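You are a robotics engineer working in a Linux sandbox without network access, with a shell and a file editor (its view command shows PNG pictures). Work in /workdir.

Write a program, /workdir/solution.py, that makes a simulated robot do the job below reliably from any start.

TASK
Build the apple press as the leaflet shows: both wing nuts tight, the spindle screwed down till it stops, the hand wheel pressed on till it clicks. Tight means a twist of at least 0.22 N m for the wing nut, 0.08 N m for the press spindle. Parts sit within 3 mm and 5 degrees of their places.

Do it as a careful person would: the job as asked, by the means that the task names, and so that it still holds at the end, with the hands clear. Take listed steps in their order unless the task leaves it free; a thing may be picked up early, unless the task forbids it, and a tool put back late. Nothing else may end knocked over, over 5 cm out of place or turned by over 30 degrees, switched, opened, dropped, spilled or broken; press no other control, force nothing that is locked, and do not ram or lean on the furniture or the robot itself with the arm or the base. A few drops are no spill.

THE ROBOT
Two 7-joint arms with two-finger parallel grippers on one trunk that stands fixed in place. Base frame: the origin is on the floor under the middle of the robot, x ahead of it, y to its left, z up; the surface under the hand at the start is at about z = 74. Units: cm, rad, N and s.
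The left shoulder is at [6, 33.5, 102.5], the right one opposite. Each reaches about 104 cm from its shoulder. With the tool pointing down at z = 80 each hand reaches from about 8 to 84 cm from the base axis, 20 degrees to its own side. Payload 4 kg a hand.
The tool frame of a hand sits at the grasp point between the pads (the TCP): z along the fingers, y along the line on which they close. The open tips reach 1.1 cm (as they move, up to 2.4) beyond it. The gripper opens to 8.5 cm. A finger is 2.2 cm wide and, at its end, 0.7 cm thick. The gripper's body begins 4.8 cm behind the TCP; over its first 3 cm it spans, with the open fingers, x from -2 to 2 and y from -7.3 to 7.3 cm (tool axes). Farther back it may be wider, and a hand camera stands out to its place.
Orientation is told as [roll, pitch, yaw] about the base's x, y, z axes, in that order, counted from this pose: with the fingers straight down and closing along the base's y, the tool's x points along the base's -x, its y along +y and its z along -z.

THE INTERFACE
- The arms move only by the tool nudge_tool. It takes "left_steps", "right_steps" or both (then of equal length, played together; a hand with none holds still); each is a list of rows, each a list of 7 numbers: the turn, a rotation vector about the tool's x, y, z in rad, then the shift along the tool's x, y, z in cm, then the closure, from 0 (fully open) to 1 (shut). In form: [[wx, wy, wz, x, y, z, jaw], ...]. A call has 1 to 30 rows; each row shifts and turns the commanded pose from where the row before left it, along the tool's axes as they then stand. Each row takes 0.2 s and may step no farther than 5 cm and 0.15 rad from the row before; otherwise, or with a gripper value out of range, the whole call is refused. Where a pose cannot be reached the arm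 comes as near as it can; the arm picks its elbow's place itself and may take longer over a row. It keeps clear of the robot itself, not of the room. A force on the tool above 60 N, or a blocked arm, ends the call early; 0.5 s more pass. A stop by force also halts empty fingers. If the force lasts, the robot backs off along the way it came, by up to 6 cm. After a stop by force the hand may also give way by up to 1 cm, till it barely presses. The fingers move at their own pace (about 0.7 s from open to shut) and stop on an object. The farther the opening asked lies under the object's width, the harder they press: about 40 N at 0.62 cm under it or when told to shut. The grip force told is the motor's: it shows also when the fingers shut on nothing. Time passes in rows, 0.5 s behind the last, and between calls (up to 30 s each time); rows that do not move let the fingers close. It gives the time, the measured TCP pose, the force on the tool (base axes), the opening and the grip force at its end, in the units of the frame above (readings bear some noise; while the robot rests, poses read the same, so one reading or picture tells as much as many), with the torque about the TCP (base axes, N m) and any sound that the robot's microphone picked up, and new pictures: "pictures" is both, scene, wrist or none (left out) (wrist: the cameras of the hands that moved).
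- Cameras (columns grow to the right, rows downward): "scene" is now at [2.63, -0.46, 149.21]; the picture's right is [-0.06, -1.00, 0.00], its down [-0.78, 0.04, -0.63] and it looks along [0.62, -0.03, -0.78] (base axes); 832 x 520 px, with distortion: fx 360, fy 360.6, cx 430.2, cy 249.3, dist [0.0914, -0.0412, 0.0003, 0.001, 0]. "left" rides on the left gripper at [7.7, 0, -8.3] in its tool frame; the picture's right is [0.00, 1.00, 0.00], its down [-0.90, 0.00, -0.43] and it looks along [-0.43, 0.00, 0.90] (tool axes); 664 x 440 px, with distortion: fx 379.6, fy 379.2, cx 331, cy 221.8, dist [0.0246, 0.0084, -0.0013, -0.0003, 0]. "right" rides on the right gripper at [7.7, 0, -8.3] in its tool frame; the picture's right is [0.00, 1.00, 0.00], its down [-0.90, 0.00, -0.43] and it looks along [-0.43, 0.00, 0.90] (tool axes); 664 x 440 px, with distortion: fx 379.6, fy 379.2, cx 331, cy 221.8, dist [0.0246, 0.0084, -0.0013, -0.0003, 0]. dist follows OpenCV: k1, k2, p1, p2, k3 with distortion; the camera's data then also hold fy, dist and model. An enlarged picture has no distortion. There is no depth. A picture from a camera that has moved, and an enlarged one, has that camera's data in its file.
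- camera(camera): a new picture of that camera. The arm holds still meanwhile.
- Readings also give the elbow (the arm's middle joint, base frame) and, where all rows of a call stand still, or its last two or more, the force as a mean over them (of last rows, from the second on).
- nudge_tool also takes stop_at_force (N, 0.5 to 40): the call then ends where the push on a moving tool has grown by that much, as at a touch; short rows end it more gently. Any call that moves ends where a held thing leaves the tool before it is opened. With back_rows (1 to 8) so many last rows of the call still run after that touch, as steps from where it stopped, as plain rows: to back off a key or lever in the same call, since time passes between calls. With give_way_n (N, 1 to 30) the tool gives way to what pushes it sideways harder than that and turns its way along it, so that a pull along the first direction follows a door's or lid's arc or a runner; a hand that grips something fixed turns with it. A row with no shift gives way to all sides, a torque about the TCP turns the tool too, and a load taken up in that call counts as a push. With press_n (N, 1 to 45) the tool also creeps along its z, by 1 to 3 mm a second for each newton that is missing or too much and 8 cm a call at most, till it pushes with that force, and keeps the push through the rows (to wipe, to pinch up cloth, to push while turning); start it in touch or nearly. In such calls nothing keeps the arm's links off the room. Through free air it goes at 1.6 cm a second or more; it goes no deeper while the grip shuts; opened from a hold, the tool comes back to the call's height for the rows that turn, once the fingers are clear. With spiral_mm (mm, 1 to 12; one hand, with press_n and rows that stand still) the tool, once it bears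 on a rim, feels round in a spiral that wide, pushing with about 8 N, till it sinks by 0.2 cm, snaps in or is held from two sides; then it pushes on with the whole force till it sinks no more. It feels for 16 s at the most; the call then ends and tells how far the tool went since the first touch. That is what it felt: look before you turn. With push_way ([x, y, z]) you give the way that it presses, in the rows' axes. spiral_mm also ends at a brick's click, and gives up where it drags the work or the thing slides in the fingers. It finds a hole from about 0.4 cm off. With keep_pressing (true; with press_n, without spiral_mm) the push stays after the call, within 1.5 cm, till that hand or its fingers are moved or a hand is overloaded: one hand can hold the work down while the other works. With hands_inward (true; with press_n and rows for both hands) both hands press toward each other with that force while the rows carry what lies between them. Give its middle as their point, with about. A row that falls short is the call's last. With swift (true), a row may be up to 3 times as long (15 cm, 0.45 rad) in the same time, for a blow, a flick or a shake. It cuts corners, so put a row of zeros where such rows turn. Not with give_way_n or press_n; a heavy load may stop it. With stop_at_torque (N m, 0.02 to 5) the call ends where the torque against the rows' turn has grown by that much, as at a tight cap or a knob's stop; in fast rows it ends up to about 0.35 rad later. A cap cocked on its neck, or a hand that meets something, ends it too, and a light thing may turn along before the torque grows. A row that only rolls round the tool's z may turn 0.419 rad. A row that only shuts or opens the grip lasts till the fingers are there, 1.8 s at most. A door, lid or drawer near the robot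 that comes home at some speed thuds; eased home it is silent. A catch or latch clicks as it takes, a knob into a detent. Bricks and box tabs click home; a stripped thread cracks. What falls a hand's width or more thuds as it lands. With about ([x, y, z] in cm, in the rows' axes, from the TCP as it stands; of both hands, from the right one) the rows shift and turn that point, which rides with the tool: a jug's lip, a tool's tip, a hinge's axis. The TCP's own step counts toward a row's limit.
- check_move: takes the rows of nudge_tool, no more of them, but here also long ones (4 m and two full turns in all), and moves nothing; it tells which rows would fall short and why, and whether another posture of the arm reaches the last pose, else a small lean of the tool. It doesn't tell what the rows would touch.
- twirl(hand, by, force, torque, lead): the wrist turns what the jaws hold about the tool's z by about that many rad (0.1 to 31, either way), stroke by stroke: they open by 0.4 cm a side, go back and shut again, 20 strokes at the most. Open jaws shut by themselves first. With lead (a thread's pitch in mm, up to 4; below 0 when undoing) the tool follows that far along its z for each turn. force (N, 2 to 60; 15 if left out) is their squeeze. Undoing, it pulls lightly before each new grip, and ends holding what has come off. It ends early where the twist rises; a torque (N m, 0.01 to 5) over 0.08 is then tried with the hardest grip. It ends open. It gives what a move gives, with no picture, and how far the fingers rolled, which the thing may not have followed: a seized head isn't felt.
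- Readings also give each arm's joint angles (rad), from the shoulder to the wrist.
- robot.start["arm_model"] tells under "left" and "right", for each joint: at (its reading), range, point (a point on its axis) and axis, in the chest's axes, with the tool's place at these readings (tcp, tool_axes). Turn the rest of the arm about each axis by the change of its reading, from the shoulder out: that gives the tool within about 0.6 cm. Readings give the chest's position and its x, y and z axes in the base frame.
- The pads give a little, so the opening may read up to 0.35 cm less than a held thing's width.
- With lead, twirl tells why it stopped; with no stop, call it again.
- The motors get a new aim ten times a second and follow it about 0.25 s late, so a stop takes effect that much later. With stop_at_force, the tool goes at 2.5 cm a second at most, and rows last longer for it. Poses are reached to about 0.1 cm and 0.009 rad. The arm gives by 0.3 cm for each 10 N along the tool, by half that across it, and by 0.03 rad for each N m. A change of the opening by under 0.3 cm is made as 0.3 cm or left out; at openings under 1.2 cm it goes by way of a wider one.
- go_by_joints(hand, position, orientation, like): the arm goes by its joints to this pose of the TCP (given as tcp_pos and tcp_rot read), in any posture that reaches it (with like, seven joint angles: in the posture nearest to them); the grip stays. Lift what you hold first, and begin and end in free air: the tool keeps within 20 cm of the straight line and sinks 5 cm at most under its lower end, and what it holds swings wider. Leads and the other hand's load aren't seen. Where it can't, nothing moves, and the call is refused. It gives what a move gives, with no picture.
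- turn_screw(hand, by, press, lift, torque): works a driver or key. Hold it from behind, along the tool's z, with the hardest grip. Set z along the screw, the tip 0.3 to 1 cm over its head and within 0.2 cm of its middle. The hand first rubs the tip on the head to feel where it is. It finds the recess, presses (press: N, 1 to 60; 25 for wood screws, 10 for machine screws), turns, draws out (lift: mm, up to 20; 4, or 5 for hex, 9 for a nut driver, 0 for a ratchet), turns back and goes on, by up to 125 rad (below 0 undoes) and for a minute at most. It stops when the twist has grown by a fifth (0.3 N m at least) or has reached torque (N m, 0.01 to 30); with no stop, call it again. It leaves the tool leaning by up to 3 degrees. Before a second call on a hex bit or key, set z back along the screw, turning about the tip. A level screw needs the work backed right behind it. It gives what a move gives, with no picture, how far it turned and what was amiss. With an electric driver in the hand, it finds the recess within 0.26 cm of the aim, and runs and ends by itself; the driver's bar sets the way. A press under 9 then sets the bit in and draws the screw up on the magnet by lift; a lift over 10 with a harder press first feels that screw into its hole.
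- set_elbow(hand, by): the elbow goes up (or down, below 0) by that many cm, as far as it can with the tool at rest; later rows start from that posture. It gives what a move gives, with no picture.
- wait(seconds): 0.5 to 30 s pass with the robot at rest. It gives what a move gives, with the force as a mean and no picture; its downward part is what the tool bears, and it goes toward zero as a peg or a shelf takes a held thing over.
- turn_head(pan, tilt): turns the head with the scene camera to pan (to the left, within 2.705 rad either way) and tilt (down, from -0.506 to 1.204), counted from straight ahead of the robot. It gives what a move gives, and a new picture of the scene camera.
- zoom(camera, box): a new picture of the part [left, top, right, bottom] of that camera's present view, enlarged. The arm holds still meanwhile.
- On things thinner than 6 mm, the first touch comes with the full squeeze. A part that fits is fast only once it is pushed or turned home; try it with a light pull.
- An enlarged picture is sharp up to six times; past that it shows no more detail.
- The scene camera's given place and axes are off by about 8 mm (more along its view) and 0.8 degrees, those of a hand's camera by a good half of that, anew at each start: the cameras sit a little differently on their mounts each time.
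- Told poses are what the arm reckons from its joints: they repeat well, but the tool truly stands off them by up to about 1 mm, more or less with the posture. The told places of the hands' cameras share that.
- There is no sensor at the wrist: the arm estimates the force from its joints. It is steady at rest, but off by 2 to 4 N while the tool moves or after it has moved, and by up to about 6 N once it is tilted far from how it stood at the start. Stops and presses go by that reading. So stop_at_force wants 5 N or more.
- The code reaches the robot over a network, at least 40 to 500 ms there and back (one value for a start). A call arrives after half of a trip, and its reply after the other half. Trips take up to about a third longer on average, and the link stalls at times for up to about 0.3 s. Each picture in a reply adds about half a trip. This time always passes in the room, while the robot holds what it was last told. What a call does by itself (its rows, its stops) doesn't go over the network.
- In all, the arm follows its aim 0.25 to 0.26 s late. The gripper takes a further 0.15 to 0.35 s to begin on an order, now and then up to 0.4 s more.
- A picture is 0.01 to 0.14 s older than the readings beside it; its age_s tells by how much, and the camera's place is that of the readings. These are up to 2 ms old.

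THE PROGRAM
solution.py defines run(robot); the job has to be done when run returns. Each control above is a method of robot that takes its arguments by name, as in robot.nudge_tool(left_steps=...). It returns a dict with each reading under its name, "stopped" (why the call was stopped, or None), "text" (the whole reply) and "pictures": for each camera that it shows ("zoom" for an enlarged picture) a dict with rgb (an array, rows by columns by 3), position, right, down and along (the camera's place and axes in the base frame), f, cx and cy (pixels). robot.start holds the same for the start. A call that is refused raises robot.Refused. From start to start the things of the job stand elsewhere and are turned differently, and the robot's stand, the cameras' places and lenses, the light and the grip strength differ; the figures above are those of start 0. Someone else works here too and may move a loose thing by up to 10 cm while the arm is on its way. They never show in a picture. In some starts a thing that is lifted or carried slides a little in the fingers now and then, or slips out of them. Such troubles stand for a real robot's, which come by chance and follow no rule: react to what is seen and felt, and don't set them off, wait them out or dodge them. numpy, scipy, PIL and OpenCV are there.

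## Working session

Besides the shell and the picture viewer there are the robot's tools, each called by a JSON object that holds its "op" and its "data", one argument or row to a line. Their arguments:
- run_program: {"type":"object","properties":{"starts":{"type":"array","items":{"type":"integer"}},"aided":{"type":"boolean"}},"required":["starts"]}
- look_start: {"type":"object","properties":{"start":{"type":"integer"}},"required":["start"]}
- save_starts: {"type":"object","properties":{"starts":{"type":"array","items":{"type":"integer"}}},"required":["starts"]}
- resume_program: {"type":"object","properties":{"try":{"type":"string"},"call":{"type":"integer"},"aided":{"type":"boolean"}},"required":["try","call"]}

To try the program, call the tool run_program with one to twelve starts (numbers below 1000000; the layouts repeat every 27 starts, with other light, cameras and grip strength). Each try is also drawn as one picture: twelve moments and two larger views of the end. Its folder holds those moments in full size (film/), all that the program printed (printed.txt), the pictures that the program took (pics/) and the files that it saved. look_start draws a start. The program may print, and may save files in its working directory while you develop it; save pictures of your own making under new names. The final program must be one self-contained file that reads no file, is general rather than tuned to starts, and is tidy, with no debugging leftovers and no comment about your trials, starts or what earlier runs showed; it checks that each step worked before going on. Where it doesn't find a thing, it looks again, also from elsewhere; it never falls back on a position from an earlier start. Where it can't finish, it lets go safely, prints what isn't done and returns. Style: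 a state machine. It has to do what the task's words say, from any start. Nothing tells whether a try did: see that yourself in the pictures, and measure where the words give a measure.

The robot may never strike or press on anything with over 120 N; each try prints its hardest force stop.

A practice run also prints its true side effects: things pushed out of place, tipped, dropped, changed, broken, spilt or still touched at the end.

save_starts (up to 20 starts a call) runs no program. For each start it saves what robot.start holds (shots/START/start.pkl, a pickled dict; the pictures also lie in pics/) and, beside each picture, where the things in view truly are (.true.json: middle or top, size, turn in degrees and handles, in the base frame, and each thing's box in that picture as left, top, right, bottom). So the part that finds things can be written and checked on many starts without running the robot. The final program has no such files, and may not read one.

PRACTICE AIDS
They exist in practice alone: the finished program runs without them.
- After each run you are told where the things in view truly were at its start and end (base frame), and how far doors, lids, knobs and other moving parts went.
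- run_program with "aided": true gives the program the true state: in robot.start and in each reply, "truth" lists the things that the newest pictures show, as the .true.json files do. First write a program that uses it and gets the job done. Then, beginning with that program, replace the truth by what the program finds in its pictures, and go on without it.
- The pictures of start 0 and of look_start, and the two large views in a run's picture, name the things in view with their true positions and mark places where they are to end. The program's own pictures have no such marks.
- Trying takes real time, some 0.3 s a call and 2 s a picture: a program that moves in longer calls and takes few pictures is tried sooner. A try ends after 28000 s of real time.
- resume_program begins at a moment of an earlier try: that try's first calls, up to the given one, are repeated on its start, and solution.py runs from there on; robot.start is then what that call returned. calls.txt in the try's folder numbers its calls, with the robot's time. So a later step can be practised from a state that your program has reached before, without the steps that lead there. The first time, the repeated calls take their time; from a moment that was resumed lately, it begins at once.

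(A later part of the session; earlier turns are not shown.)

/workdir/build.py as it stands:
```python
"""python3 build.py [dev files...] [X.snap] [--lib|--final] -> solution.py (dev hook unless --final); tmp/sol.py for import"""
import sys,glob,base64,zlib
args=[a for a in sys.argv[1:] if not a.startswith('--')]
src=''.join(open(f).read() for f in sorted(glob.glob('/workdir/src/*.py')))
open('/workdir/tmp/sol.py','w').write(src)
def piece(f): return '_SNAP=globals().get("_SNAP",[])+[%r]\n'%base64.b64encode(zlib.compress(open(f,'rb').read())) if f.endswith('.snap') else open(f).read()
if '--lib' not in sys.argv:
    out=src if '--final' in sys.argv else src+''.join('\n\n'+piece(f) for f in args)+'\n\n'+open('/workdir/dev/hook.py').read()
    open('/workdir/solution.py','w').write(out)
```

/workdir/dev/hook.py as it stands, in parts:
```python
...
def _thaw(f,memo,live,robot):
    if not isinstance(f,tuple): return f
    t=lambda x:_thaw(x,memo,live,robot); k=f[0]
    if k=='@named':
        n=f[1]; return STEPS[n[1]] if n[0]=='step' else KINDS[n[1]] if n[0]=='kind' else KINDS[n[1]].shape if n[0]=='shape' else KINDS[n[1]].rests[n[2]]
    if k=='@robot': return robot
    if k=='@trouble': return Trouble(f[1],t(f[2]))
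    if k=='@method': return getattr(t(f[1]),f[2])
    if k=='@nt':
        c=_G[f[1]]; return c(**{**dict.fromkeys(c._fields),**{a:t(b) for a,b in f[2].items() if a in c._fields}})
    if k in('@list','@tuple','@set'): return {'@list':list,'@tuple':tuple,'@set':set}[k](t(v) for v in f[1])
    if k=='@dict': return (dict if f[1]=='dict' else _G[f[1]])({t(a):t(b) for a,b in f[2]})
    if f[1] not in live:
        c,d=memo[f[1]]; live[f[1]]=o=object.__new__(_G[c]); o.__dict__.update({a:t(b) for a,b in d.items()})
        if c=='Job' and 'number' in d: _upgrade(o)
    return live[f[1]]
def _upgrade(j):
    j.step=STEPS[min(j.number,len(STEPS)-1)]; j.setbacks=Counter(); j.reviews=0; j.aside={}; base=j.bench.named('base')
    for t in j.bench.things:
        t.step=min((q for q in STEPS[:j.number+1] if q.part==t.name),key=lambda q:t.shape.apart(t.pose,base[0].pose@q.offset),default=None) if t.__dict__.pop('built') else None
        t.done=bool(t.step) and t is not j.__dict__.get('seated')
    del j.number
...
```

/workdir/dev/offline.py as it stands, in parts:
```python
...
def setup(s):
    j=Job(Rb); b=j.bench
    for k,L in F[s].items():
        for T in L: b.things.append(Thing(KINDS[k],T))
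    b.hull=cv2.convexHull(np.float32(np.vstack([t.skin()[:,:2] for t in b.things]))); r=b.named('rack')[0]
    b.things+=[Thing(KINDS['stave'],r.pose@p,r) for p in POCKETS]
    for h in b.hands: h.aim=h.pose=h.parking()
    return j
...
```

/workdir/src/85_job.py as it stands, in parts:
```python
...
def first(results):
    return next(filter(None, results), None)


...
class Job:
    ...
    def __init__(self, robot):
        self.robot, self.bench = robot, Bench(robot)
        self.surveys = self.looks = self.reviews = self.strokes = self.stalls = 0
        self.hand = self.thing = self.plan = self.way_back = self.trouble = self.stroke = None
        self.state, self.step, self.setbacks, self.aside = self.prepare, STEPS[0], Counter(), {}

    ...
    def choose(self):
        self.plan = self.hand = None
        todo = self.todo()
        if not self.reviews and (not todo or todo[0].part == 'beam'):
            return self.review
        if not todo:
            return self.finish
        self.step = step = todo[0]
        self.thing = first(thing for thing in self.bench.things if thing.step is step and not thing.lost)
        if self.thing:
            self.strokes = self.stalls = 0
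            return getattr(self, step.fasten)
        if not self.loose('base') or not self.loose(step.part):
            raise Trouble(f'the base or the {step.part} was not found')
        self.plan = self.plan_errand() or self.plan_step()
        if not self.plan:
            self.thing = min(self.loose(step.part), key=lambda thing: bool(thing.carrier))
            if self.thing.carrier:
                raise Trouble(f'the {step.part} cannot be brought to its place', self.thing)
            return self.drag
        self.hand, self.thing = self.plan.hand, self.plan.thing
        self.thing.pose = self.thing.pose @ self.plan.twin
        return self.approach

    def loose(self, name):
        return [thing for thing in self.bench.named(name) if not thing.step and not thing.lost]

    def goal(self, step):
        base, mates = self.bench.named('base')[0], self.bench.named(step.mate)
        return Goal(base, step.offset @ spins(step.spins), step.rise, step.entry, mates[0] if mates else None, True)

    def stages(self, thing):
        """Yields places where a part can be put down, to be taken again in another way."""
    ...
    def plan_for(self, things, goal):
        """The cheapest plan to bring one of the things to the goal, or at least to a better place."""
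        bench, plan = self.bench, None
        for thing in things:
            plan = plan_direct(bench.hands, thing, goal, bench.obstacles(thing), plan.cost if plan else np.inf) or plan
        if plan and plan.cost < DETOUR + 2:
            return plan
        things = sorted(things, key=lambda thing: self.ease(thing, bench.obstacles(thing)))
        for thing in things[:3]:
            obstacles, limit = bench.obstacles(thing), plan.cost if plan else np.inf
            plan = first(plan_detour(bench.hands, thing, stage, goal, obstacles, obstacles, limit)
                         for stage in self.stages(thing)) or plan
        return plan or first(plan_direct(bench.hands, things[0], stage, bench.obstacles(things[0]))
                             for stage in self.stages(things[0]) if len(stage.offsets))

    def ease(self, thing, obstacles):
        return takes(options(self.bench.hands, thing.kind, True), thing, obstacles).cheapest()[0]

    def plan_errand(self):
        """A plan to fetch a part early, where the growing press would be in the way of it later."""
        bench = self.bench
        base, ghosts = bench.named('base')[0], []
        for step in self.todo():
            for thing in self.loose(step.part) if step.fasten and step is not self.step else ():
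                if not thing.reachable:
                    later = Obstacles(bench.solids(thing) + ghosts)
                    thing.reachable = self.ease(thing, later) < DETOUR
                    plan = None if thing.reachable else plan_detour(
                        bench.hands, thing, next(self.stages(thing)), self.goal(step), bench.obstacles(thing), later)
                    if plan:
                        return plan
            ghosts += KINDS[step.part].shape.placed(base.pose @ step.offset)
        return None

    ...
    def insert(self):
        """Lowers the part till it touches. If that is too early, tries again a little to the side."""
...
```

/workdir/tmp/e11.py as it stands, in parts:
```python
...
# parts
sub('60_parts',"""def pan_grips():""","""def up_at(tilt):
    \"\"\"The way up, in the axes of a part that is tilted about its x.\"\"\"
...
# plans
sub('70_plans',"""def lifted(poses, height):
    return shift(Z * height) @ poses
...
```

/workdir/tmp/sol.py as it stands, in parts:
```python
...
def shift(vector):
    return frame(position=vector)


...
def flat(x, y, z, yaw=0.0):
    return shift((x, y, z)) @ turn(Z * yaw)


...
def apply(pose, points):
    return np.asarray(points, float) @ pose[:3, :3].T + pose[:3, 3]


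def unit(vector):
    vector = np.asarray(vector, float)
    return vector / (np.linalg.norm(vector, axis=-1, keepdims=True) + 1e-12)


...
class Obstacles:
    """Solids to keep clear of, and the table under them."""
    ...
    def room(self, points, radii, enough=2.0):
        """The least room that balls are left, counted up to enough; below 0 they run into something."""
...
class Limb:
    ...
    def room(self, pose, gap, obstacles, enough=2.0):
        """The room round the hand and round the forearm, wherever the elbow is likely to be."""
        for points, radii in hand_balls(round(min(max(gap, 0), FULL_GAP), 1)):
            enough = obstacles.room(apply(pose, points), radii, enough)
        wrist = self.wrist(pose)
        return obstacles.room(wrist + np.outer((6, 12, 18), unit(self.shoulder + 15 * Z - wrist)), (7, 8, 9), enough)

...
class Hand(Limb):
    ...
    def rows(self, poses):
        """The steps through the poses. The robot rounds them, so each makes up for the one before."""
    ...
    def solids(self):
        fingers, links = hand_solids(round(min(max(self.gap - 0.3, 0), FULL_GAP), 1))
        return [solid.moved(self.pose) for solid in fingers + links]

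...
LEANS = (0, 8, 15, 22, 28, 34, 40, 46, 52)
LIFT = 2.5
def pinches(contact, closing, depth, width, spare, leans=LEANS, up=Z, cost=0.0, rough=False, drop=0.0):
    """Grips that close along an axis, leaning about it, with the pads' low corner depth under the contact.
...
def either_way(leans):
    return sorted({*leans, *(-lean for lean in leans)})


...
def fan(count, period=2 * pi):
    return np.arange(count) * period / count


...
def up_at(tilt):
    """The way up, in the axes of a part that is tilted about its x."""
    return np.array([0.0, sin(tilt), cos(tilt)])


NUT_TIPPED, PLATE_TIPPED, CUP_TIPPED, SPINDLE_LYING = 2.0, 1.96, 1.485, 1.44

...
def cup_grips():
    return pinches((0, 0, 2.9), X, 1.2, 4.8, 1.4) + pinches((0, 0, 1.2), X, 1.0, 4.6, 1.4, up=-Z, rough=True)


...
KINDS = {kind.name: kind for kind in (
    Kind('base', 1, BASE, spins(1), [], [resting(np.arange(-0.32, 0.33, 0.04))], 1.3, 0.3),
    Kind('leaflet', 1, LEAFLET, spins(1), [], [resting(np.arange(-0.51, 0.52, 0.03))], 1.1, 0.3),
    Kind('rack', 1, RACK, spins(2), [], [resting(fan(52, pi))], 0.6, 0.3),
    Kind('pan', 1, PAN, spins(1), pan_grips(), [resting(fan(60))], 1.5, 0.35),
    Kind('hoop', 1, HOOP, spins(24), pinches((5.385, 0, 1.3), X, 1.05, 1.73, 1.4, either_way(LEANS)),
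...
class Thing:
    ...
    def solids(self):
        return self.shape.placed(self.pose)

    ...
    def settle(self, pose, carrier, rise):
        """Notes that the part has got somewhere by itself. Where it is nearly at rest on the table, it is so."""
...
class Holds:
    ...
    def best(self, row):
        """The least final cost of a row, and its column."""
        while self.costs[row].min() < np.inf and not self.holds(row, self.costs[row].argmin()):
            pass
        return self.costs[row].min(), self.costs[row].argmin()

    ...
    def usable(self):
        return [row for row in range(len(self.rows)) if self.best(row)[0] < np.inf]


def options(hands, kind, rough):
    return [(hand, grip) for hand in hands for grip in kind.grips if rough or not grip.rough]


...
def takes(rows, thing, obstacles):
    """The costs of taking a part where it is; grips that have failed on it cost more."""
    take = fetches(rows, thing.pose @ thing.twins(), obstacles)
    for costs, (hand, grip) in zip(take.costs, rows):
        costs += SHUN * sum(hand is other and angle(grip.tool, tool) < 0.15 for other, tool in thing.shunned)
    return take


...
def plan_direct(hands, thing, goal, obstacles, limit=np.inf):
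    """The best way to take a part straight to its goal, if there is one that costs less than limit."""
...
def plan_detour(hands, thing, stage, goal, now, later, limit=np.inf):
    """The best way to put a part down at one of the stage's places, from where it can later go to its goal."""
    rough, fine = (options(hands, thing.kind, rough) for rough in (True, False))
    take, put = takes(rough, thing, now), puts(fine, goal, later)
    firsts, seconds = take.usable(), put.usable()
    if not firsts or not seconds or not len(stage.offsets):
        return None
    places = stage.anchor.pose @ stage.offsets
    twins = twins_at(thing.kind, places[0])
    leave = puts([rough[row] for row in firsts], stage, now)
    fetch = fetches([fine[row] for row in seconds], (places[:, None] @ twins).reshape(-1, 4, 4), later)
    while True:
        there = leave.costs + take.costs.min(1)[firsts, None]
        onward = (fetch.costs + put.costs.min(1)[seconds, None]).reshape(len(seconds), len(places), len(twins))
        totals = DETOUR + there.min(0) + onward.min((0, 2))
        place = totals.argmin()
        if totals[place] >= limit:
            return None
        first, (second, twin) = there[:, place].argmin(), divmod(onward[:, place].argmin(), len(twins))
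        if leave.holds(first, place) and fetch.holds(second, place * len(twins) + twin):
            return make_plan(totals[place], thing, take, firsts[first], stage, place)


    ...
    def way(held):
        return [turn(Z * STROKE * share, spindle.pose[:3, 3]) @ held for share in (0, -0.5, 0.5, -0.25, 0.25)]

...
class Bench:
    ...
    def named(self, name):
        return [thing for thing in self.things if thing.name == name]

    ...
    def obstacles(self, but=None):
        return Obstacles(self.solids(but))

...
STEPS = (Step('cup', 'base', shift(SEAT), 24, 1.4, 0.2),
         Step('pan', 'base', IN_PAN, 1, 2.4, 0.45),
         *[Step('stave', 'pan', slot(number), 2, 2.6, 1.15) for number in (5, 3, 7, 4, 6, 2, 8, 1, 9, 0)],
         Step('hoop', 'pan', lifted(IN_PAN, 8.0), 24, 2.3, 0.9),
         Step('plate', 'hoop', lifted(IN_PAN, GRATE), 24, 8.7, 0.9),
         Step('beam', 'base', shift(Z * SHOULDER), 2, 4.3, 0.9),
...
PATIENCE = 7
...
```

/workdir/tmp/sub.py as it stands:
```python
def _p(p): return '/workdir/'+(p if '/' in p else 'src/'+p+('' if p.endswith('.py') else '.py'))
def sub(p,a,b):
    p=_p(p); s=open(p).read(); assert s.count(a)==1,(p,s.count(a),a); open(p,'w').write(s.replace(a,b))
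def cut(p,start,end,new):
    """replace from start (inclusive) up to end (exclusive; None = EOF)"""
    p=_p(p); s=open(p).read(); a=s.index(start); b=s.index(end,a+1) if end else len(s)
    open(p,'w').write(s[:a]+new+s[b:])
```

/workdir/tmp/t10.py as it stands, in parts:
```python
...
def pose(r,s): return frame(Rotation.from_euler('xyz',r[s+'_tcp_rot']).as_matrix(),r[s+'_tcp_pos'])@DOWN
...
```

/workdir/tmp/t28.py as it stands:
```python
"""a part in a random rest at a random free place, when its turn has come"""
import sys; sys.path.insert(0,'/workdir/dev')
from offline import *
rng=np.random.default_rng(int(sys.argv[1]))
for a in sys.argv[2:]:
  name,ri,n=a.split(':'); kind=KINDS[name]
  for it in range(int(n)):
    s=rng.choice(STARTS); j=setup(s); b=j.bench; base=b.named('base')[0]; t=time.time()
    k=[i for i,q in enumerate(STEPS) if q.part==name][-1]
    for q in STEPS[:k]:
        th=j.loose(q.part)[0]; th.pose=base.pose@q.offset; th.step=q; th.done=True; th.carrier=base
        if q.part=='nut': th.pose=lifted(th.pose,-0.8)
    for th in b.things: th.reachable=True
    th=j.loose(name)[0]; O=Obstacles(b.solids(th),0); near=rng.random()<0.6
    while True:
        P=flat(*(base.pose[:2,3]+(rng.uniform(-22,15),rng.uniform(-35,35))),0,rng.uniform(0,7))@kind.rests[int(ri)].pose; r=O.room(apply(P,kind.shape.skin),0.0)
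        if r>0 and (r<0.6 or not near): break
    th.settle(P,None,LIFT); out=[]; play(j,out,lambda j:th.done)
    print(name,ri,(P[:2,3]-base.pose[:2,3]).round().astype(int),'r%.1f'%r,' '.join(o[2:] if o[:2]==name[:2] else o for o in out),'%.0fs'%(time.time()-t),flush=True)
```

```bash
cd /workdir && python3 build.py --lib && cat > tmp/t29.py <<'E'
import sys; sys.path.insert(0,'/workdir/dev')
from offline import *
name,ri,dx,dy=sys.argv[1],int(sys.argv[2]),float(sys.argv[3]),float(sys.argv[4]); kind=KINDS[name]
for s in (0,3):
  for yaw in fan(4):
    j=setup(s); b=j.bench; base=b.named('base')[0]; t=time.time()
    k=[i for i,q in enumerate(STEPS) if q.part==name][-1]
    for q in STEPS[:k]:
        th=j.loose(q.part)[0]; th.pose=base.pose@q.offset; th.step=q; th.done=True; th.carrier=base
    for th in b.things: th.reachable=True
    th=j.loose(name)[0]; O=Obstacles(b.solids(th),0)
    P=flat(*(base.pose[:2,3]+(dx,dy)),0,yaw)@kind.rests[ri].pose
    while O.room(apply(P,kind.shape.skin),0.0)<0.1: P=shift(0.5*unit((dx,dy,0)))@P
    th.settle(P,None,LIFT); j.step=STEPS[k]; ob=b.obstacles(th); goal=j.goal(j.step)
    tk=takes(options(b.hands,kind,True),th,ob); us=tk.usable()
    print(s,round(yaw,1),'takes',len(us),[(round(tk.best(r)[0],1),tk.rows[r][1].rough) for r in us][:6])
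    for st in j.stages(th):
        p=plan_detour(b.hands,th,st,goal,ob,ob); q=plan_direct(b.hands,th,st,ob) if len(st.offsets) else None
        print('   stage',len(st.offsets),p and round(p.cost,1),q and round(q.cost,1),flush=True)
E
timeout 550 python3 tmp/t29.py plate 1 12 7
```

```text
0 0.0 takes 0 []
   stage 252 None None
   stage 241 None None
   stage 252 None None
0 1.6 takes 4 [(np.float64(0.9), True), (np.float64(1.0), True), (np.float64(3.4), True), (np.float64(1.9), True)]
   stage 252 None None
   stage 241 None 1.5
   stage 252 None 1.5
0 3.1 takes 14 [(np.float64(1.7), True), (np.float64(1.9), True), (np.float64(1.0), True), (np.float64(1.3), True), (np.float64(0.7), True), (np.float64(1.2), True)]
   stage 252 5.9 2.8
   stage 241 None 1.4
   stage 252 None 1.4
0 4.7 takes 7 [(np.float64(2.3), True), (np.float64(0.9), True), (np.float64(3.2), True), (np.float64(0.6), True), (np.float64(2.6), True), (np.float64(1.5), True)]
   stage 252 None None
   stage 241 None 1.1
   stage 252 None 1.1
3 0.0 takes 0 []
   stage 252 None None
   stage 241 None None
   stage 251 None None
3 1.6 takes 0 []
   stage 252 None None
   stage 241 None None
   stage 251 None None
3 3.1 takes 13 [(np.float64(2.6), True), (np.float64(2.8), True), (np.float64(2.0), True), (np.float64(2.3), True), (np.float64(1.7), True), (np.float64(2.2), True)]
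   stage 252 6.4 3.3
   stage 241 None 2.1
   stage 251 None 2.1
3 4.7 takes 10 [(np.float64(1.7), True), (np.float64(3.5), True), (np.float64(1.2), True), (np.float64(2.6), True), (np.float64(1.3), True), (np.float64(2.4), True)]
   stage 252 6.7 3.6
   stage 241 None 1.9
   stage 251 None 1.9
```

```bash
cd /workdir/tmp && cat > e13.py <<'E'
from sub import *
sub('70_plans',"rough, fine = (options(hands, thing.kind, rough) for rough in (True, False))","rough, fine = (options(hands, thing.kind, rough) for rough in (True, not goal.final))")
sub('85_job',"self.state, self.step, self.setbacks, self.aside = self.prepare, STEPS[0], Counter(), {}",
"""self.setbacks, self.detours = Counter(), Counter()
        self.state, self.step, self.aside = self.prepare, STEPS[0], {}""")
sub('85_job',"""        self.thing.pose = self.thing.pose @ self.plan.twin
""","""        self.thing.pose = self.thing.pose @ self.plan.twin
        self.detours[self.thing] += not self.plan.goal.final
""")
cut('85_job',"        things = sorted(things, key=lambda thing: self.ease","    def ease(",'''        things = sorted((thing for thing in things if self.detours[thing] < PATIENCE),
                        key=lambda thing: self.ease(thing, bench.obstacles(thing)))
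        for thing in things[:3]:
            obstacles, limit = bench.obstacles(thing), plan.cost if plan else np.inf
            plan = first(plan_detour(bench.hands, thing, stage, goal, obstacles, obstacles, limit)
                         for stage in self.stages(thing)) or plan
        return plan or first(map(self.plan_ahead, things[:1]))

    def plan_ahead(self, thing):
        """The first move for a part that has to be put down more than once on its way."""
        hands, obstacles = self.bench.hands, self.bench.obstacles(thing)
        stages = [stage for stage in self.stages(thing) if len(stage.offsets)]
        return (first(plan_detour(hands, thing, stage, stages[0], obstacles, obstacles) for stage in stages[1:])
                or first(plan_direct(hands, thing, stage, obstacles) for stage in stages))

''')
sub('85_job',"                if not thing.reachable:\n","                if not thing.reachable and self.detours[thing] < 3:\n")
sub('dev/hook.py',"        if c=='Job' and 'number' in d: _upgrade(o)\n","        if c=='Job' and 'number' in d: _upgrade(o)\n        if c=='Job' and 'detours' not in d: o.detours=Counter()\n")
E
python3 e13.py && cd .. && python3 build.py --lib && (timeout 560 python3 tmp/t28.py 1 plate:1:8 > tmp/o1.txt 2>&1 & timeout 560 python3 tmp/t28.py 2 beam:2:4 cup:1:3 nut:1:4 > tmp/o2.txt 2>&1; wait; cat tmp/o1.txt tmp/o2.txt)
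```

```text
plate 1 [ -7 -21] r2.0 *:R0/0r=6.7 *:R46/66r=5.7 :L8/8=0.0 10s
plate 1 [14 16] r2.0 *:L46/66r=5.7 :L8/8=0.0 4s
plate 1 [-21   0] r0.1 *:R46/66r=5.9 :R28/28=0.2 4s
plate 1 [  5 -16] r0.4 *:R16/8r=6.8 *:R46/66r=5.8 :L15/15=0.1 35s
plate 1 [14 10] r0.5 *:L40/40r=8.3!G!I *:L46/66r=5.8 :R15/15=0.1 12s
plate 1 [13 10] r0.4 drag:L28 *:L64/48r=5.8 :R15/15=0.1 8s
plate 1 [  8 -16] r0.2 *:R25/22r=6.9!G *:L46/66r=5.8 :L15/15=0.1 12s
plate 1 [  6 -26] r2.0 *:R46/66r=5.8 :R15/15=0.1 4s
beam 2 [-20  34] r0.3 *:L8/46r=5.5 :L52/52=1.5 58s
beam 2 [ -9 -29] r0.4 *:R8/46r=1.5 :L28/28=0.8 54s
beam 2 [  5 -31] r0.5 *:R8/46r=1.5 :R40/40=2.3 36s
beam 2 [-11  17] r0.3 *:L8/46r=1.5 :R28/28=0.8 61s
cup 1 [ -8 -17] r0.6 drag:R0 :R33/52=0.9 3s
cup 1 [ 6 23] r0.4 drag:L15 drag:L34 drag:L22 drag:L0 drag:L0 p:--- 16s
cup 1 [ 8 35] r0.3 *:L43/43r=2.0 *:L43/43r=0.5 *:L43/43r=0.5 *:L43/43r=0.5 *:L43/43r=0.5 *:L43/43r=0.5 *:L43/43r=0.5 drag:L34 drag:L34 drag:L34 drag:L40 p:--- 33s
nut 1 [-9 14] r0.6 *:L20/45=9.7 :R24/66=1.8[L0] 4s
nut 1 [-21 -34] r2.0 :R44/71=6.1[L4] 5s
```

```bash
cd /workdir/tmp && cat > e14.py <<'E'
from sub import *
sub('60_parts',"    return pinches((0, 0, 2.9), X, 1.2, 4.8, 1.4) + pinches((0, 0, 1.2), X, 1.0, 4.6, 1.4, up=-Z, rough=True)",
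"""    return (pinches((0, 0, 2.9), X, 1.2, 4.8, 1.4)
            + pinches((0, 0, 2.0), X, 1.0, 4.7, 1.4, either_way(LEANS), up_at(CUP_TIPPED), 1, True)
            + pinches((0, 0, 1.2), -X, 1.0, 4.6, 1.4, LEANS, -Z, 0, True))""")
sub('60_parts',"2.0, 1.96, 1.485, 1.44","2.0, 1.96, -1.485, 1.44")
E
python3 e14.py && cd .. && python3 build.py --lib
(timeout 400 python3 tmp/t28.py 3 cup:1:8 > tmp/o1.txt 2>&1 & timeout 400 python3 tmp/t28.py 4 cup:1:3 nut:1:5 > tmp/o2.txt 2>&1; wait; cat tmp/o1.txt tmp/o2.txt)
```

```text
cup 1 [-5 19] r0.4 drag:L0 :L36/52=2.0 7s
cup 1 [-11  17] r2.0 :L33/52=4.0 2s
cup 1 [-6 18] r1.0 drag:L0 :L33/52=1.2 7s
cup 1 [-1 29] r0.4 *:L17/8r=5.0 :R63/22=0.8 5s
cup 1 [ 6 31] r0.1 *:L15/15r=5.1 :R33/52=1.0 5s
cup 1 [-12 -11] r2.0 :R33/52=1.1 0s
cup 1 [-17  -6] r0.4 *:L15/0r=4.8 :R63/22=0.8 5s
cup 1 [ 15 -25] r0.5 *:R21/15r=6.2 :L57/28=0.8 4s
cup 1 [14 -9] r0.1 drag:L34 :L45/40=1.7 6s
cup 1 [-15   8] r2.0 *:R43/43r=4.7 :R33/52=0.9 5s
cup 1 [13  6] r0.1 drag:L22 :L33/52=4.7 7s
nut 1 [-14  13] r1.4 drag:L0 :L44/71=6.1[L9] 335s
nut 1 [-2 22] r0.2 *:L12/37=9.6 :R24/66=1.8[L0] 4s
```

```bash
cd /workdir && cat tmp/t.py tmp/hunt.sh; (timeout 500 python3 tmp/t.py 0 1 3 4 5 7 10 > tmp/o1.txt 2>&1 & timeout 500 python3 tmp/t.py 12 15 16 20 23 25 > tmp/o2.txt 2>&1; wait; cut -c1-260 tmp/o1.txt tmp/o2.txt)
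```

```text
import sys; sys.path.insert(0,'/workdir/dev')
from sv import *
import offline as O, sol
F=O.F
for s in [int(a) for a in sys.argv[1:]]:
    t=time.time(); V=survey(s); b=Bench(O.Rb); ch=Chart(V,(36,-72),(104,72),0.25); out=[]
    log=[]; f0=sol.fit
    def f(*a,**k): m=f0(*a,**k); log.append(m); return m
    sol.fit=f
    for kind in KINDS.values():
        for i in range(kind.count if kind.name!='stave' else 0):
            log.clear(); p=b.find(ch,kind)
            if p is None: out.append(kind.name+':NONE'); continue
            b.things.append(Thing(kind,p)); d=min(distance(p,q) for q in F[s][kind.name]); sup=[m.support for m in log if m.pose is p][0]
            out.append('%s %.2f%s'%(kind.name[:2],sup,' OFF %.1f'%d if d>0.25 else ''))
            if kind.name=='rack': b.things+=[Thing(KINDS['stave'],p@q,b.things[-1]) for q in POCKETS]
    sol.fit=f0
    print(s,' '.join(out),'%.0fs'%(time.time()-t),flush=True)
cd /workdir; export OMP_NUM_THREADS=1 OPENBLAS_NUM_THREADS=1
python3 tmp/t20.py 022_start14 022_start17 022_start18 021_start13 021_start2 > tmp/h1.txt 2>&1 &
python3 tmp/t20.py 022_start19 022_start21 022_start22 021_start3 021_start9 > tmp/h2.txt 2>&1; wait
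cat tmp/h1.txt tmp/h2.txt | python3 -c "
import sys,re,math
out=[]
for l in sys.stdin:
    w=l.split(); m=re.search(r'err \[([^\]]*)\]',l); e=math.hypot(*map(float,m.group(1).split())) if m else -1
    g=re.search(r'good (\S+?)\(',l); b=re.search(r'bad (\S+?)\(',l)
    if len(w)<5 or not b: print(l.strip()); continue
    out.append('%s:%s %s %s %s %s/%s'%(w[0][5:],w[1],w[2][:3],w[4][:4],'ok' if 0<=e<0.6 else 'NONE' if e<0 else 'WRONG',g.group(1) if g else '-',b.group(1)))
print(' | '.join(out))"
0 ba 0.63 le 0.76 ra 0.72 pa 0.92 ho 0.86 pl 0.85 st 0.96 be 0.86 wh 0.79 sp 0.46 cu 0.79 nu 0.55 nu 0.52 24s
1 ba 0.76 le 0.81 OFF 0.4 ra 0.87 pa 0.69 ho 0.90 pl 0.89 st 0.89 be 0.70 wh 0.68 sp 0.44 OFF 0.8 cu 0.57 nu 0.65 nu 0.71 23s
3 ba 0.61 le 0.55 OFF 0.4 ra 0.85 pa 0.69 ho 0.90 pl 0.94 st 0.92 be 0.72 wh 0.66 sp 0.45 cu 0.52 nu 0.56 nu 0.49 23s
4 ba 0.66 le 0.61 ra 0.77 pa 0.72 ho 0.84 pl 0.87 st 0.92 be 0.80 wh 0.70 sp 0.50 OFF 0.9 cu 0.53 nu 0.64 nu 0.63 24s
5 ba 0.75 le 0.84 ra 0.71 pa 0.71 ho 0.99 pl 0.86 st 0.85 be 0.69 wh 0.57 sp 0.49 cu 0.53 nu 0.54 nu 0.57 22s
7 ba 0.67 le 0.81 OFF 0.5 ra 0.69 pa 0.77 ho 0.98 pl 0.88 st 0.91 be 0.68 wh 0.56 sp 0.38 OFF 0.4 cu 0.56 nu 0.79 nu 0.66 23s
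10 ba 0.66 le 0.84 ra 0.73 pa 0.80 ho 0.97 pl 0.79 st 0.94 be 0.72 wh 0.64 sp 0.55 cu 0.72 nu 0.62 nu 0.68 24s
12 ba 0.73 le 0.85 ra 0.66 pa 0.76 ho 0.95 pl 0.74 st 0.82 be 0.78 wh 0.72 sp 0.58 OFF 0.4 cu 0.74 nu 0.72 nu 0.70 24s
15 ba 0.77 le 0.77 ra 0.73 pa 0.76 ho 0.99 pl 0.83 st 0.95 be 0.77 wh 0.66 sp 0.53 OFF 0.6 cu 0.65 nu 0.70 nu 0.68 22s
16 ba 0.65 le 0.56 ra 0.80 pa 0.57 ho 0.93 pl 0.80 st 0.82 be 0.82 wh 0.67 sp 0.41 cu 0.73 nu 0.54 nu 0.56 23s
20 ba 0.65 le 0.82 OFF 0.9 ra 0.66 pa 0.74 ho 0.75 pl 0.84 st 0.88 be 0.74 wh 0.68 sp 0.45 cu 0.66 nu 0.75 nu 0.81 23s
23 ba 0.65 le 0.83 ra 0.71 pa 0.74 ho 0.96 pl 0.92 st 0.94 be 0.60 wh 0.63 sp 0.46 OFF 0.4 cu 0.61 nu 0.57 nu 0.54 23s
25 ba 0.72 le 0.86 ra 0.75 pa 0.83 ho 0.89 pl 0.86 st 0.95 be 0.72 wh 0.70 sp 0.53 OFF 0.5 cu 0.68 nu 0.65 nu 0.61 23s
```

```bash
cd /workdir && cat src/10_geometry.py src/20_shapes.py
```

```text
"""Builds the apple press of the leaflet with two arms and their hand cameras.

The parts are known by their shapes. They are found by matching their outlines in pictures,
taken with a grip that suits both the place they lie in and the place they go to, set in under
a force guard, and looked at again. Lengths are in cm, angles in rad, poses are 4 x 4 matrices.
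"""
import contextlib
import itertools
from collections import Counter, namedtuple
from dataclasses import dataclass
from functools import lru_cache
from math import acos, atan2, ceil, cos, hypot, pi, radians, sin, sqrt

import cv2
import numpy as np
from scipy.spatial.transform import Rotation

TABLE = 74.0
X, Y, Z = np.eye(3)
DOWN = np.diag([-1.0, 1.0, -1.0, 1.0])


class Trouble(Exception):
    """A step did not go as it should; it may leave a doubt about where a thing is."""

    def __init__(self, message, doubt=None):
        super().__init__(message)
        self.doubt = doubt


# ---------------------------------------------------------------------------------- poses

def frame(rotation=np.eye(3), position=(0.0, 0.0, 0.0)):
    pose = np.eye(4)
    pose[:3, :3], pose[:3, 3] = rotation, position
    return pose


def shift(vector):
    return frame(position=vector)


def turn(vector, about=(0.0, 0.0, 0.0)):
    """The turn by a rotation vector about a point."""
    rotation = cv2.Rodrigues(np.asarray(vector, float))[0]
    return frame(rotation, about - rotation @ about)


def lifted(poses, height):
    return shift(Z * height) @ poses


def flat(x, y, z, yaw=0.0):
    return shift((x, y, z)) @ turn(Z * yaw)


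def inverse(pose):
    return frame(pose[:3, :3].T, -pose[:3, :3].T @ pose[:3, 3])


def apply(pose, points):
    return np.asarray(points, float) @ pose[:3, :3].T + pose[:3, 3]


def unit(vector):
    vector = np.asarray(vector, float)
    return vector / (np.linalg.norm(vector, axis=-1, keepdims=True) + 1e-12)


def heading(angle):
    return np.array([cos(angle), sin(angle), 0.0])


def grown(points, margin):
    return np.vstack([points + margin * way for way in (X, -X, Y, -Y)])


def yaw_of(pose):
    return atan2(pose[1, 0], pose[0, 0])


def wrap(angle, period=2 * pi):
    return (angle + period / 2) % period - period / 2


def turn_between(a, b):
    """The rotation vector, in base axes, that takes the axes of a to those of b."""
    return Rotation.from_matrix(b[:3, :3] @ a[:3, :3].T).as_rotvec()


def distance(a, b):
    return float(np.linalg.norm(a[:3, 3] - b[:3, 3]))


def angle(a, b):
    return float(np.linalg.norm(turn_between(a, b)))


def displace(pose, twist):
    """The pose shifted by twist[:3] and turned by twist[3:] about its origin, in base axes."""
    return shift(twist[:3]) @ turn(twist[3:], pose[:3, 3]) @ pose


def blend(a, b, share):
    return displace(a, share * np.r_[b[:3, 3] - a[:3, 3], turn_between(a, b)])


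def line(a, b, step=3.0, swing=0.12):
    """Evenly spaced poses after a, up to and with b."""
    count = max(1, ceil(distance(a, b) / step), ceil(angle(a, b) / swing))
    return [blend(a, b, k / count) for k in range(1, count + 1)]


# --------------------------------------------------------------------------------- solids

class Solid(namedtuple('Solid', 'pose half bore')):
    """A box of these half sizes or, where bore is a radius, a tube about its z."""

    def moved(self, pose):
        return Solid(pose @ self.pose, self.half, self.bore)

    def local(self, points):
        return (points - self.pose[:3, 3]) @ self.pose[:3, :3]

    def distances(self, points):
        """Signed distances of points from the surface."""
        local = np.abs(self.local(points))
        if self.bore is None:
            out = local - self.half
        else:
            radius = np.hypot(local[..., 0], local[..., 1])
            across = radius - self.half[0]
            if self.bore:
                across = np.maximum(across, self.bore - radius)
            out = np.stack([across, local[..., 2] - self.half[2]], -1)
        return np.linalg.norm(np.maximum(out, 0), axis=-1) + np.minimum(out.max(-1), 0)

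    def hides(self, points, eye, skin=0.04):
        """Which of the points the solid hides from the eye."""
        start = self.local(points)
        way = self.local(eye) - start + 1e-9
        ends = np.stack([(sign * (self.half - skin) - start) / way for sign in (-1, 1)])
        enter, leave = np.maximum(ends.min(0).max(1), 0), np.minimum(ends.max(0).min(1), 1)
        if self.bore is None:
            return enter < leave
        square = (way[:, :2] ** 2).sum(1)
        middle = -(start[:, :2] * way[:, :2]).sum(1) / square
        miss = (start[:, :2] ** 2).sum(1) - middle ** 2 * square
        outer, inner = (np.sqrt(np.maximum(radius ** 2 - miss, 0) / square)
                        for radius in (self.half[0] - skin, self.bore + skin * (self.bore > 0)))
        enter, leave = np.maximum(enter, middle - outer), np.minimum(leave, middle + outer)
        return (enter < leave) & ((enter < middle - inner) | (leave > middle + inner))

    def surface(self, spacing):
        """Points spread over the surface."""
        def spread(low, high):
            return np.linspace(low, high, ceil((high - low) / spacing) + 1)

        if self.bore is None:
            grid = np.stack(np.meshgrid(*[spread(-h, h) for h in self.half]), -1).reshape(-1, 3)
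            return apply(self.pose, grid[(np.abs(grid) > self.half - 1e-6).any(1)])
        points = []
        for radius in spread(self.bore, self.half[0]):
            on_wall = radius == self.half[0] or 0 < radius == self.bore
            count = max(1, ceil(2 * pi * radius / spacing))
            for z in spread(-self.half[2], self.half[2]) if on_wall else (-self.half[2], self.half[2]):
                points += [radius * heading(2 * pi * k / count) + Z * z for k in range(count)]
        return apply(self.pose, points)


def box(xs, ys, zs):
    ends = np.array([xs, ys, zs], float)
    return Solid(shift(ends.mean(1)), np.abs(ends[:, 1] - ends[:, 0]) / 2, None)


def tube(radius, zs, bore=0.0, at=(0.0, 0.0)):
    return Solid(shift((*at, (zs[0] + zs[1]) / 2)), np.array([radius, radius, (zs[1] - zs[0]) / 2]), bore)


def bar(a, b, width, thickness):
    """A box round the stretch from a to b in the y-z plane, this wide along x."""
    a, b = np.array([0.0, *a]), np.array([0.0, *b])
    along = unit(b - a)
    half = np.array([width, thickness, np.linalg.norm(b - a) + 0.7 * thickness]) / 2
    return Solid(frame(np.c_[X, np.cross(along, X), along], (a + b) / 2), half, None)


def both_sides(solids):
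    """The solids with their twins half a turn round z."""
    return list(solids) + [solid.moved(turn(Z * pi)) for solid in solids]


def hidden(solids, points, eye):
    mask = np.zeros(len(points), bool)
    for solid in solids:
        mask |= solid.hides(points, eye)
    return mask


class Obstacles:
    """Solids to keep clear of, and the table under them."""

    def __init__(self, solids, floor=TABLE):
        self.solids, self.floor = list(solids), floor
        self.centres = np.reshape([solid.pose[:3, 3] for solid in self.solids], (-1, 3))
        self.reaches = np.reshape([np.abs(solid.pose[:3, :3]) @ solid.half for solid in self.solids], (-1, 3))

    def room(self, points, radii, enough=2.0):
        """The least room that balls are left, counted up to enough; below 0 they run into something."""
        radii = np.broadcast_to(radii, len(points))
        low, high = (points - radii[:, None]).min(0), (points + radii[:, None]).max(0)
        least = min(enough, low[2] - self.floor)
        bounds = (np.maximum(low - self.centres, self.centres - high) - self.reaches).max(1)
        for k in np.argsort(bounds):
            if bounds[k] >= least or least < 0:
                break
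            least = min(least, (self.solids[k].distances(points) - radii).min())
        return float(least)


# ------------------------------------------------------------------------------- outlines

def stroke(a, b, spacing=0.25):
    """An edge as rows of a point and the way the edge runs there."""
    a, b = np.array(a, float), np.array(b, float)
    count = max(2, round(np.linalg.norm(b - a) / spacing))
    shares = (np.arange(count)[:, None] + 0.5) / count
    return np.c_[a + (b - a) * shares, np.tile(unit(b - a), (count, 1))]


def chain(corners, spacing=0.25):
    return np.vstack([stroke(a, b, spacing) for a, b in zip(corners, corners[1:])])


def oblong(xs, ys, z, spacing=0.25):
    return chain([(xs[i], ys[j], z) for i, j in ((0, 0), (1, 0), (1, 1), (0, 1), (0, 0))], spacing)


def ring(radius, z, at=(0.0, 0.0), spacing=0.25, gap=0.0):
    """A level circle, left open by the angle gap to either side of +x."""
    count = max(20, round(2 * pi * radius / spacing))
    angles = gap + (2 * pi - 2 * gap) * (np.arange(count) + 0.5) / count
    c, s = np.cos(angles), np.sin(angles)
    return np.c_[at[0] + radius * c, at[1] + radius * s, np.full(count, z), -s, c, 0 * c]


def moved(edges, pose):
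    return np.c_[apply(pose, edges[:, :3]), edges[:, 3:] @ pose[:3, :3].T]


def around(edges, count):
    """The edges repeated count times round z."""
    return np.vstack([moved(edges, turn(Z * 2 * pi * k / count)) for k in range(count)])


Barrel = namedtuple('Barrel', 'radius zs at flare', defaults=[(0.0, 0.0), 0.0])


def flanks(barrel, eye):
    """The two lines along which a round wall turns away from the eye."""
    towards = eye[:2] - barrel.at
    spread = acos(min(1.0, barrel.radius / (hypot(*towards) + 1e-9)))
    ways = [heading(atan2(towards[1], towards[0]) + side * spread) for side in (-1, 1)]
    return np.vstack([stroke((*barrel.at, barrel.zs[0]) + barrel.radius * way,
                             (*barrel.at, barrel.zs[1]) + (barrel.radius + barrel.flare) * way, 0.15) for way in ways])


# ------------------------------------------------------------------------------ the shapes

class Shape:
    """Solids that take up room, and the edges, round walls and coloured spots that show."""

    def __init__(self, solids, edges=(), barrels=(), marks=()):
        self.solids, self.barrels = list(solids), list(barrels)
        self.edges = np.vstack([np.zeros((0, 6)), *edges])
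        self.marks = [(tint, weight, np.asarray(points)[:, :3]) for tint, weight, points in marks]
        self.tint = marks[0][0] if marks else None
        self.skin = np.vstack([np.zeros((0, 3))] + [solid.surface(0.8) for solid in solids])
        self.middle = self.skin.mean(0) if solids else np.zeros(3)

    def placed(self, pose):
        return [solid.moved(pose) for solid in self.solids]

    def apart(self, pose, other):
        return float(np.linalg.norm(apply(pose - other, self.middle)))

    def outline(self, eye):
        return np.vstack([self.edges] + [flanks(barrel, eye) for barrel in self.barrels])


def patch(xs, ys, z, spacing):
    return np.array([(x, y, z) for x in np.arange(xs[0], xs[1] + 0.01, spacing)
                     for y in np.arange(ys[0], ys[1] + 0.01, spacing)])


def mirrored(points):
    return [(side * x, y, z) for side in (-1, 1) for x, y, z in points]


DECK, SHOULDER, LEAD_IN, STUD_TOP = 5.6, 18.35, 21.15, 21.75
POSTS = ((0.0, -10.1), (0.0, 10.1))
PINS = ((-8.35, -1.75), (-8.35, 1.75), (6.0, -6.0), (6.0, 6.0))
SEAT = (-11.68, 0.0, 1.2)
SLOT_RADIUS, SLOT_FLOOR, GRATE = 5.23, 0.4, 2.0
STAVE_LENGTH, STAVE_FOOT = 9.0, 0.6
POCKETS = [flat(x, y, STAVE_FOOT) for x in (-2.5, 2.5) for y in (-8, -4, 0, 4, 8)]
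BEAM_THICKNESS, PLATE_TOP = 2.0, 8.7
NECK, COLLAR, PEG = 6.49, 7.91, 9.11
ENTERED, SCREWED, WHEEL_TRAVEL = 17.6, 16.52, 0.4
KNURL, BOSS, HUB = 1.45, 0.75, 1.4
NUT_PITCH, SPINDLE_PITCH = 0.125, 0.175

BASE = Shape(
    [box((-8.8, 8.3), (-11.6, 11.6), (0, DECK - 0.17)), box((-9.2, 8.7), (-12, 12), (0, 0.7)),
     box((-15.1, -8.8), (-3.5, 3.5), (0, SEAT[2])), tube(2.74, (0, 1.65), 2.41, SEAT[:2]),
     *[tube(0.8, (DECK, SHOULDER), at=at) for at in POSTS], *[tube(1.1, (DECK, DECK + 0.5), at=at) for at in POSTS],
     *[tube(0.4, (SHOULDER, STUD_TOP), at=at) for at in POSTS], *[tube(0.36, (DECK, 6.8), at=at) for at in PINS]],
    [oblong((-8.8, 8.3), (-11.6, 11.6), DECK - 0.2), *[ring(0.8, SHOULDER, at) for at in POSTS],
     ring(2.74, 1.65, SEAT[:2]), ring(2.41, 1.65, SEAT[:2])],
    [*[Barrel(0.8, (6.2, 18.2), at) for at in POSTS], *[Barrel(0.39, (18.6, 21.5), at) for at in POSTS]],
    [('wood', 1.0, patch((-8, 7.5), (-11, 11), DECK, 2.2)), ('red', 0.5, patch((-14.5, -9.5), (-3, 3), 1, 1.5)),
     ('wood', -0.5, oblong((-10, 9.5), (-12.8, 12.8), DECK, 2))])

RACK = Shape(
    [box((-4.5, 4.5), (-10.4, 10.4), (0, 2.2))], [oblong((-4.48, 4.48), (-10.4, 10.4), 2.2)], [],
    [('wood', 1.0, oblong((-4, 4), (-10, 10), 2.2, 1)), ('wood', -1.0, oblong((-5.3, 5.3), (-11.2, 11.2), 2.2, 1))])

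STAND = Shape(
    [tube(2.8, (0, 3.0))], [ring(2.8, 3.0), ring(0.67, 3.0)], [],
    [('wood', 1.0, ring(1.8, 3.0)), ('wood', -0.5, ring(0.2, 3.0)), ('wood', -0.5, ring(3.8, 3.0))])

CARD = turn(Y * radians(32))
LEAFLET = Shape(
    [box((0, 0.6), (-21.2, 21.2), (0.3, 31.1)).moved(shift(X * x) @ turn(Z * yaw) @ CARD)
     for x, yaw in ((0, 0), (33, pi))],
    [moved(chain([(0, -21.2, 12), (0, -21.2, 0.2), (0, 21.2, 0.2), (0, 21.2, 12)], 0.5), CARD)], [],
    [('pale', 1.0, apply(CARD, [(0, y, z) for y in range(-20, 21, 2) for z in (1.2, 2.4, 9.4)])),
     ('pale', -1.0, patch((-1.5, -1.5), (-20, 20), 0, 2)),
     ('pale', -0.3, apply(CARD, [(0, y, z) for y in (-22.5, 22.5) for z in (1.2, 2.4, 4.7)]))])

CUP = Shape(
    [tube(2.38, (2.7, 3.6), 2.2), tube(2.26, (1.4, 2.7), 2.1), tube(2.12, (0, 1.4))],
    [ring(2.4, 3.6), ring(2.25, 3.6), ring(2.09, 0)], [Barrel(2.1, (0.1, 3.5), flare=0.29)],
    [('pale', 0.5, np.vstack([ring(1.6, 2.5), ring(2.3, 3.6)])), ('pale', -0.5, ring(3.2, 3.6)),
     ('wood', -1.0, ring(1.6, 3.6)), ('red', -1.0, ring(2.3, 3.6))])

PAN_SECTOR = np.vstack([*[stroke((r, -w, GRATE), (r, w, GRATE), 0.3) for r, w in ((6.08, 1.8), (4.58, 1.2))],
                        stroke((5.88, -1.1, GRATE), (5.88, 1.1, GRATE), 0.4)])
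PAN = Shape(
    [tube(8.0, (0, 2.6), 7.65), tube(8.0, (0, 0.5)), tube(6.2, (0, GRATE)), box((7.9, 10.8), (-1.3, 1.3), (0, 2.0))],
    [ring(8.01, 2.6, spacing=0.35, gap=0.2), ring(7.66, 2.6, spacing=0.35, gap=0.2), around(PAN_SECTOR, 10),
     *[stroke((8.3, y, 2.0), (10.7, y, 2.0), 0.15) for y in (-1.3, 1.3)]], [],
    [('pale', 1.0, np.vstack([ring(3.0, GRATE, spacing=1), ring(7.4, 2.6, spacing=2)])),
     ('pale', 0.5, patch((8.6, 10.4), (-0.8, 0.8), 1.5, 0.8)), ('pale', -1.0, ring(8.8, 2.6, spacing=1, gap=0.3))])

STAVE = Shape(
    [box((-0.45, 0.45), (-1.3, 1.3), (0.2, 8.8)), box((-0.3, 0.3), (-1.15, 1.15), (0, STAVE_LENGTH))],
    [*[oblong((-0.3, 0.3), (-1.15, 1.15), z, 0.1) for z in (0, STAVE_LENGTH)],
     *[oblong((-0.45, 0.45), (-1.3, 1.3), z, 0.1) for z in (0.2, 8.8)],
     *[stroke((x, y, 0.3), (x, y, 8.7), 0.2) for x in (-0.45, 0.45) for y in (-1.3, 1.3)]], [],
    [('wood', 1.0, [(0.45, y, z + 0.5) for y in (-0.9, 0.9) for z in range(9)])])

HOOP = Shape(
    [tube(6.25, (0, 1.8), 5.9), tube(6.25, (1.4, 1.8), 4.65)], [ring(6.25, 1.8), ring(4.65, 1.8)], [],
    [('red', 1.0, ring(5.45, 1.8, spacing=1)), ('red', -0.5, ring(3.5, 1.8, spacing=1)),
     ('red', -0.5, ring(7.2, 1.8, spacing=1))])

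PLATE = Shape(
    [tube(4.44, (0, 1.07)), tube(1.39, (1.07, 8.5)), tube(1.04, (8.5, PLATE_TOP))],
    [ring(4.44, 1.05), ring(1.36, 8.52), ring(1.04, PLATE_TOP, spacing=0.12)], [Barrel(1.39, (2.4, 8.2))],
    [('wood', 1.0, ring(3.4, 1.2, spacing=1)), ('wood', -1.0, ring(5.3, 1.2, spacing=1))])

BEAM = Shape(
    [box((-1.7, 1.7), (-11.8, 11.8), (0, BEAM_THICKNESS))],
    [*[np.vstack([oblong((-1.7, 1.7), (-11.8, 11.8), z), ring(0.65, z), *[ring(0.465, z, at) for at in POSTS]])
       for z in (0, BEAM_THICKNESS)],
     *[stroke((x, y, 0), (x, y, BEAM_THICKNESS), 0.15) for x in (-1.7, 1.7) for y in (-11.8, 11.8)]], [],
    [('red', 1.0, patch((-1.1, 1.1), (-11, 11), BEAM_THICKNESS, 2.2)),
     ('red', -1.0, oblong((-2.8, 2.8), (-12.8, 12.8), BEAM_THICKNESS, 1.5))])

WING = ((0.75, 0.2), (1.2, 0.4), (2.0, 1.3), (2.0, 1.9), (1.6, 2.2), (1.1, 2.0), (0.72, 1.1))
NUT = Shape(
    [tube(BOSS, (0, 1.1), 0.43),
     *both_sides([box((1.1, 1.98), (-0.2, 0.2), (1.3, 2.0)), box((0.7, 1.3), (-0.2, 0.2), (0.5, 1.3))])],
    [around(np.vstack([chain([(x, y, z) for x, z in WING], 0.1) for y in (-0.2, 0.2)]), 2),
     around(np.vstack([stroke((x, -0.16, z), (x, 0.16, z), 0.08) for x, z in WING[3:6]]), 2),
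     ring(0.8, 0, spacing=0.15), ring(0.8, 1.1, spacing=0.08), ring(0.43, 1.1, spacing=0.08)], [],
    [('brass', 1.0, mirrored([(0.3, 0, 0.55), (1.15, 0, 1.0), (1.5, 0, 1.5), (1.5, 0, 1.85)])),
     ('brass', -1.0, mirrored([(0.2, 0, 1.9), (1.8, 0, 0.2), (2.6, 0, 1.6), (0.4, 0, -0.6)]))])

SPINDLE = Shape(
    [tube(0.57, (0, NECK)), tube(KNURL - 0.04, (NECK, COLLAR)), tube(0.48, (COLLAR, PEG))],
    [ring(KNURL - 0.04, NECK, spacing=0.15), ring(KNURL - 0.04, COLLAR, spacing=0.15), ring(0.38, PEG), ring(0.56, 0)],
    [Barrel(0.56, (0.2, 2.4)), Barrel(0.6, (2.8, NECK)), Barrel(KNURL, (NECK, COLLAR)),
     Barrel(0.52, (COLLAR, PEG - 0.3))],
    [('pale', 1.0, [(0, 0, z) for z in np.arange(0.5, PEG, 0.5)] + [(x, 0, 7.1) for x in (-0.9, -0.5, 0.5, 0.9)] * 2),
     ('pale', -1.0, [(x, 0, z) for x in (-1.3, 1.3) for z in (0.5, 2, 3.5, 5, 8.7)] + [(0, 0, -0.7), (0, 0, PEG + 0.7)])])

WHEEL = Shape(
    [tube(2.85, (0, 1.4), 2.15), tube(1.1, (0, 1.4), 0.52)],
    [ring(2.85, 0.9), ring(2.2, 1.3), ring(1.1, 1.4), ring(0.52, 1.4)], [],
    [('red', 1.0, np.vstack([ring(2.5, 1.4), ring(0.85, 1.4)])), ('red', -1.0, ring(3.7, 1.4))])
```

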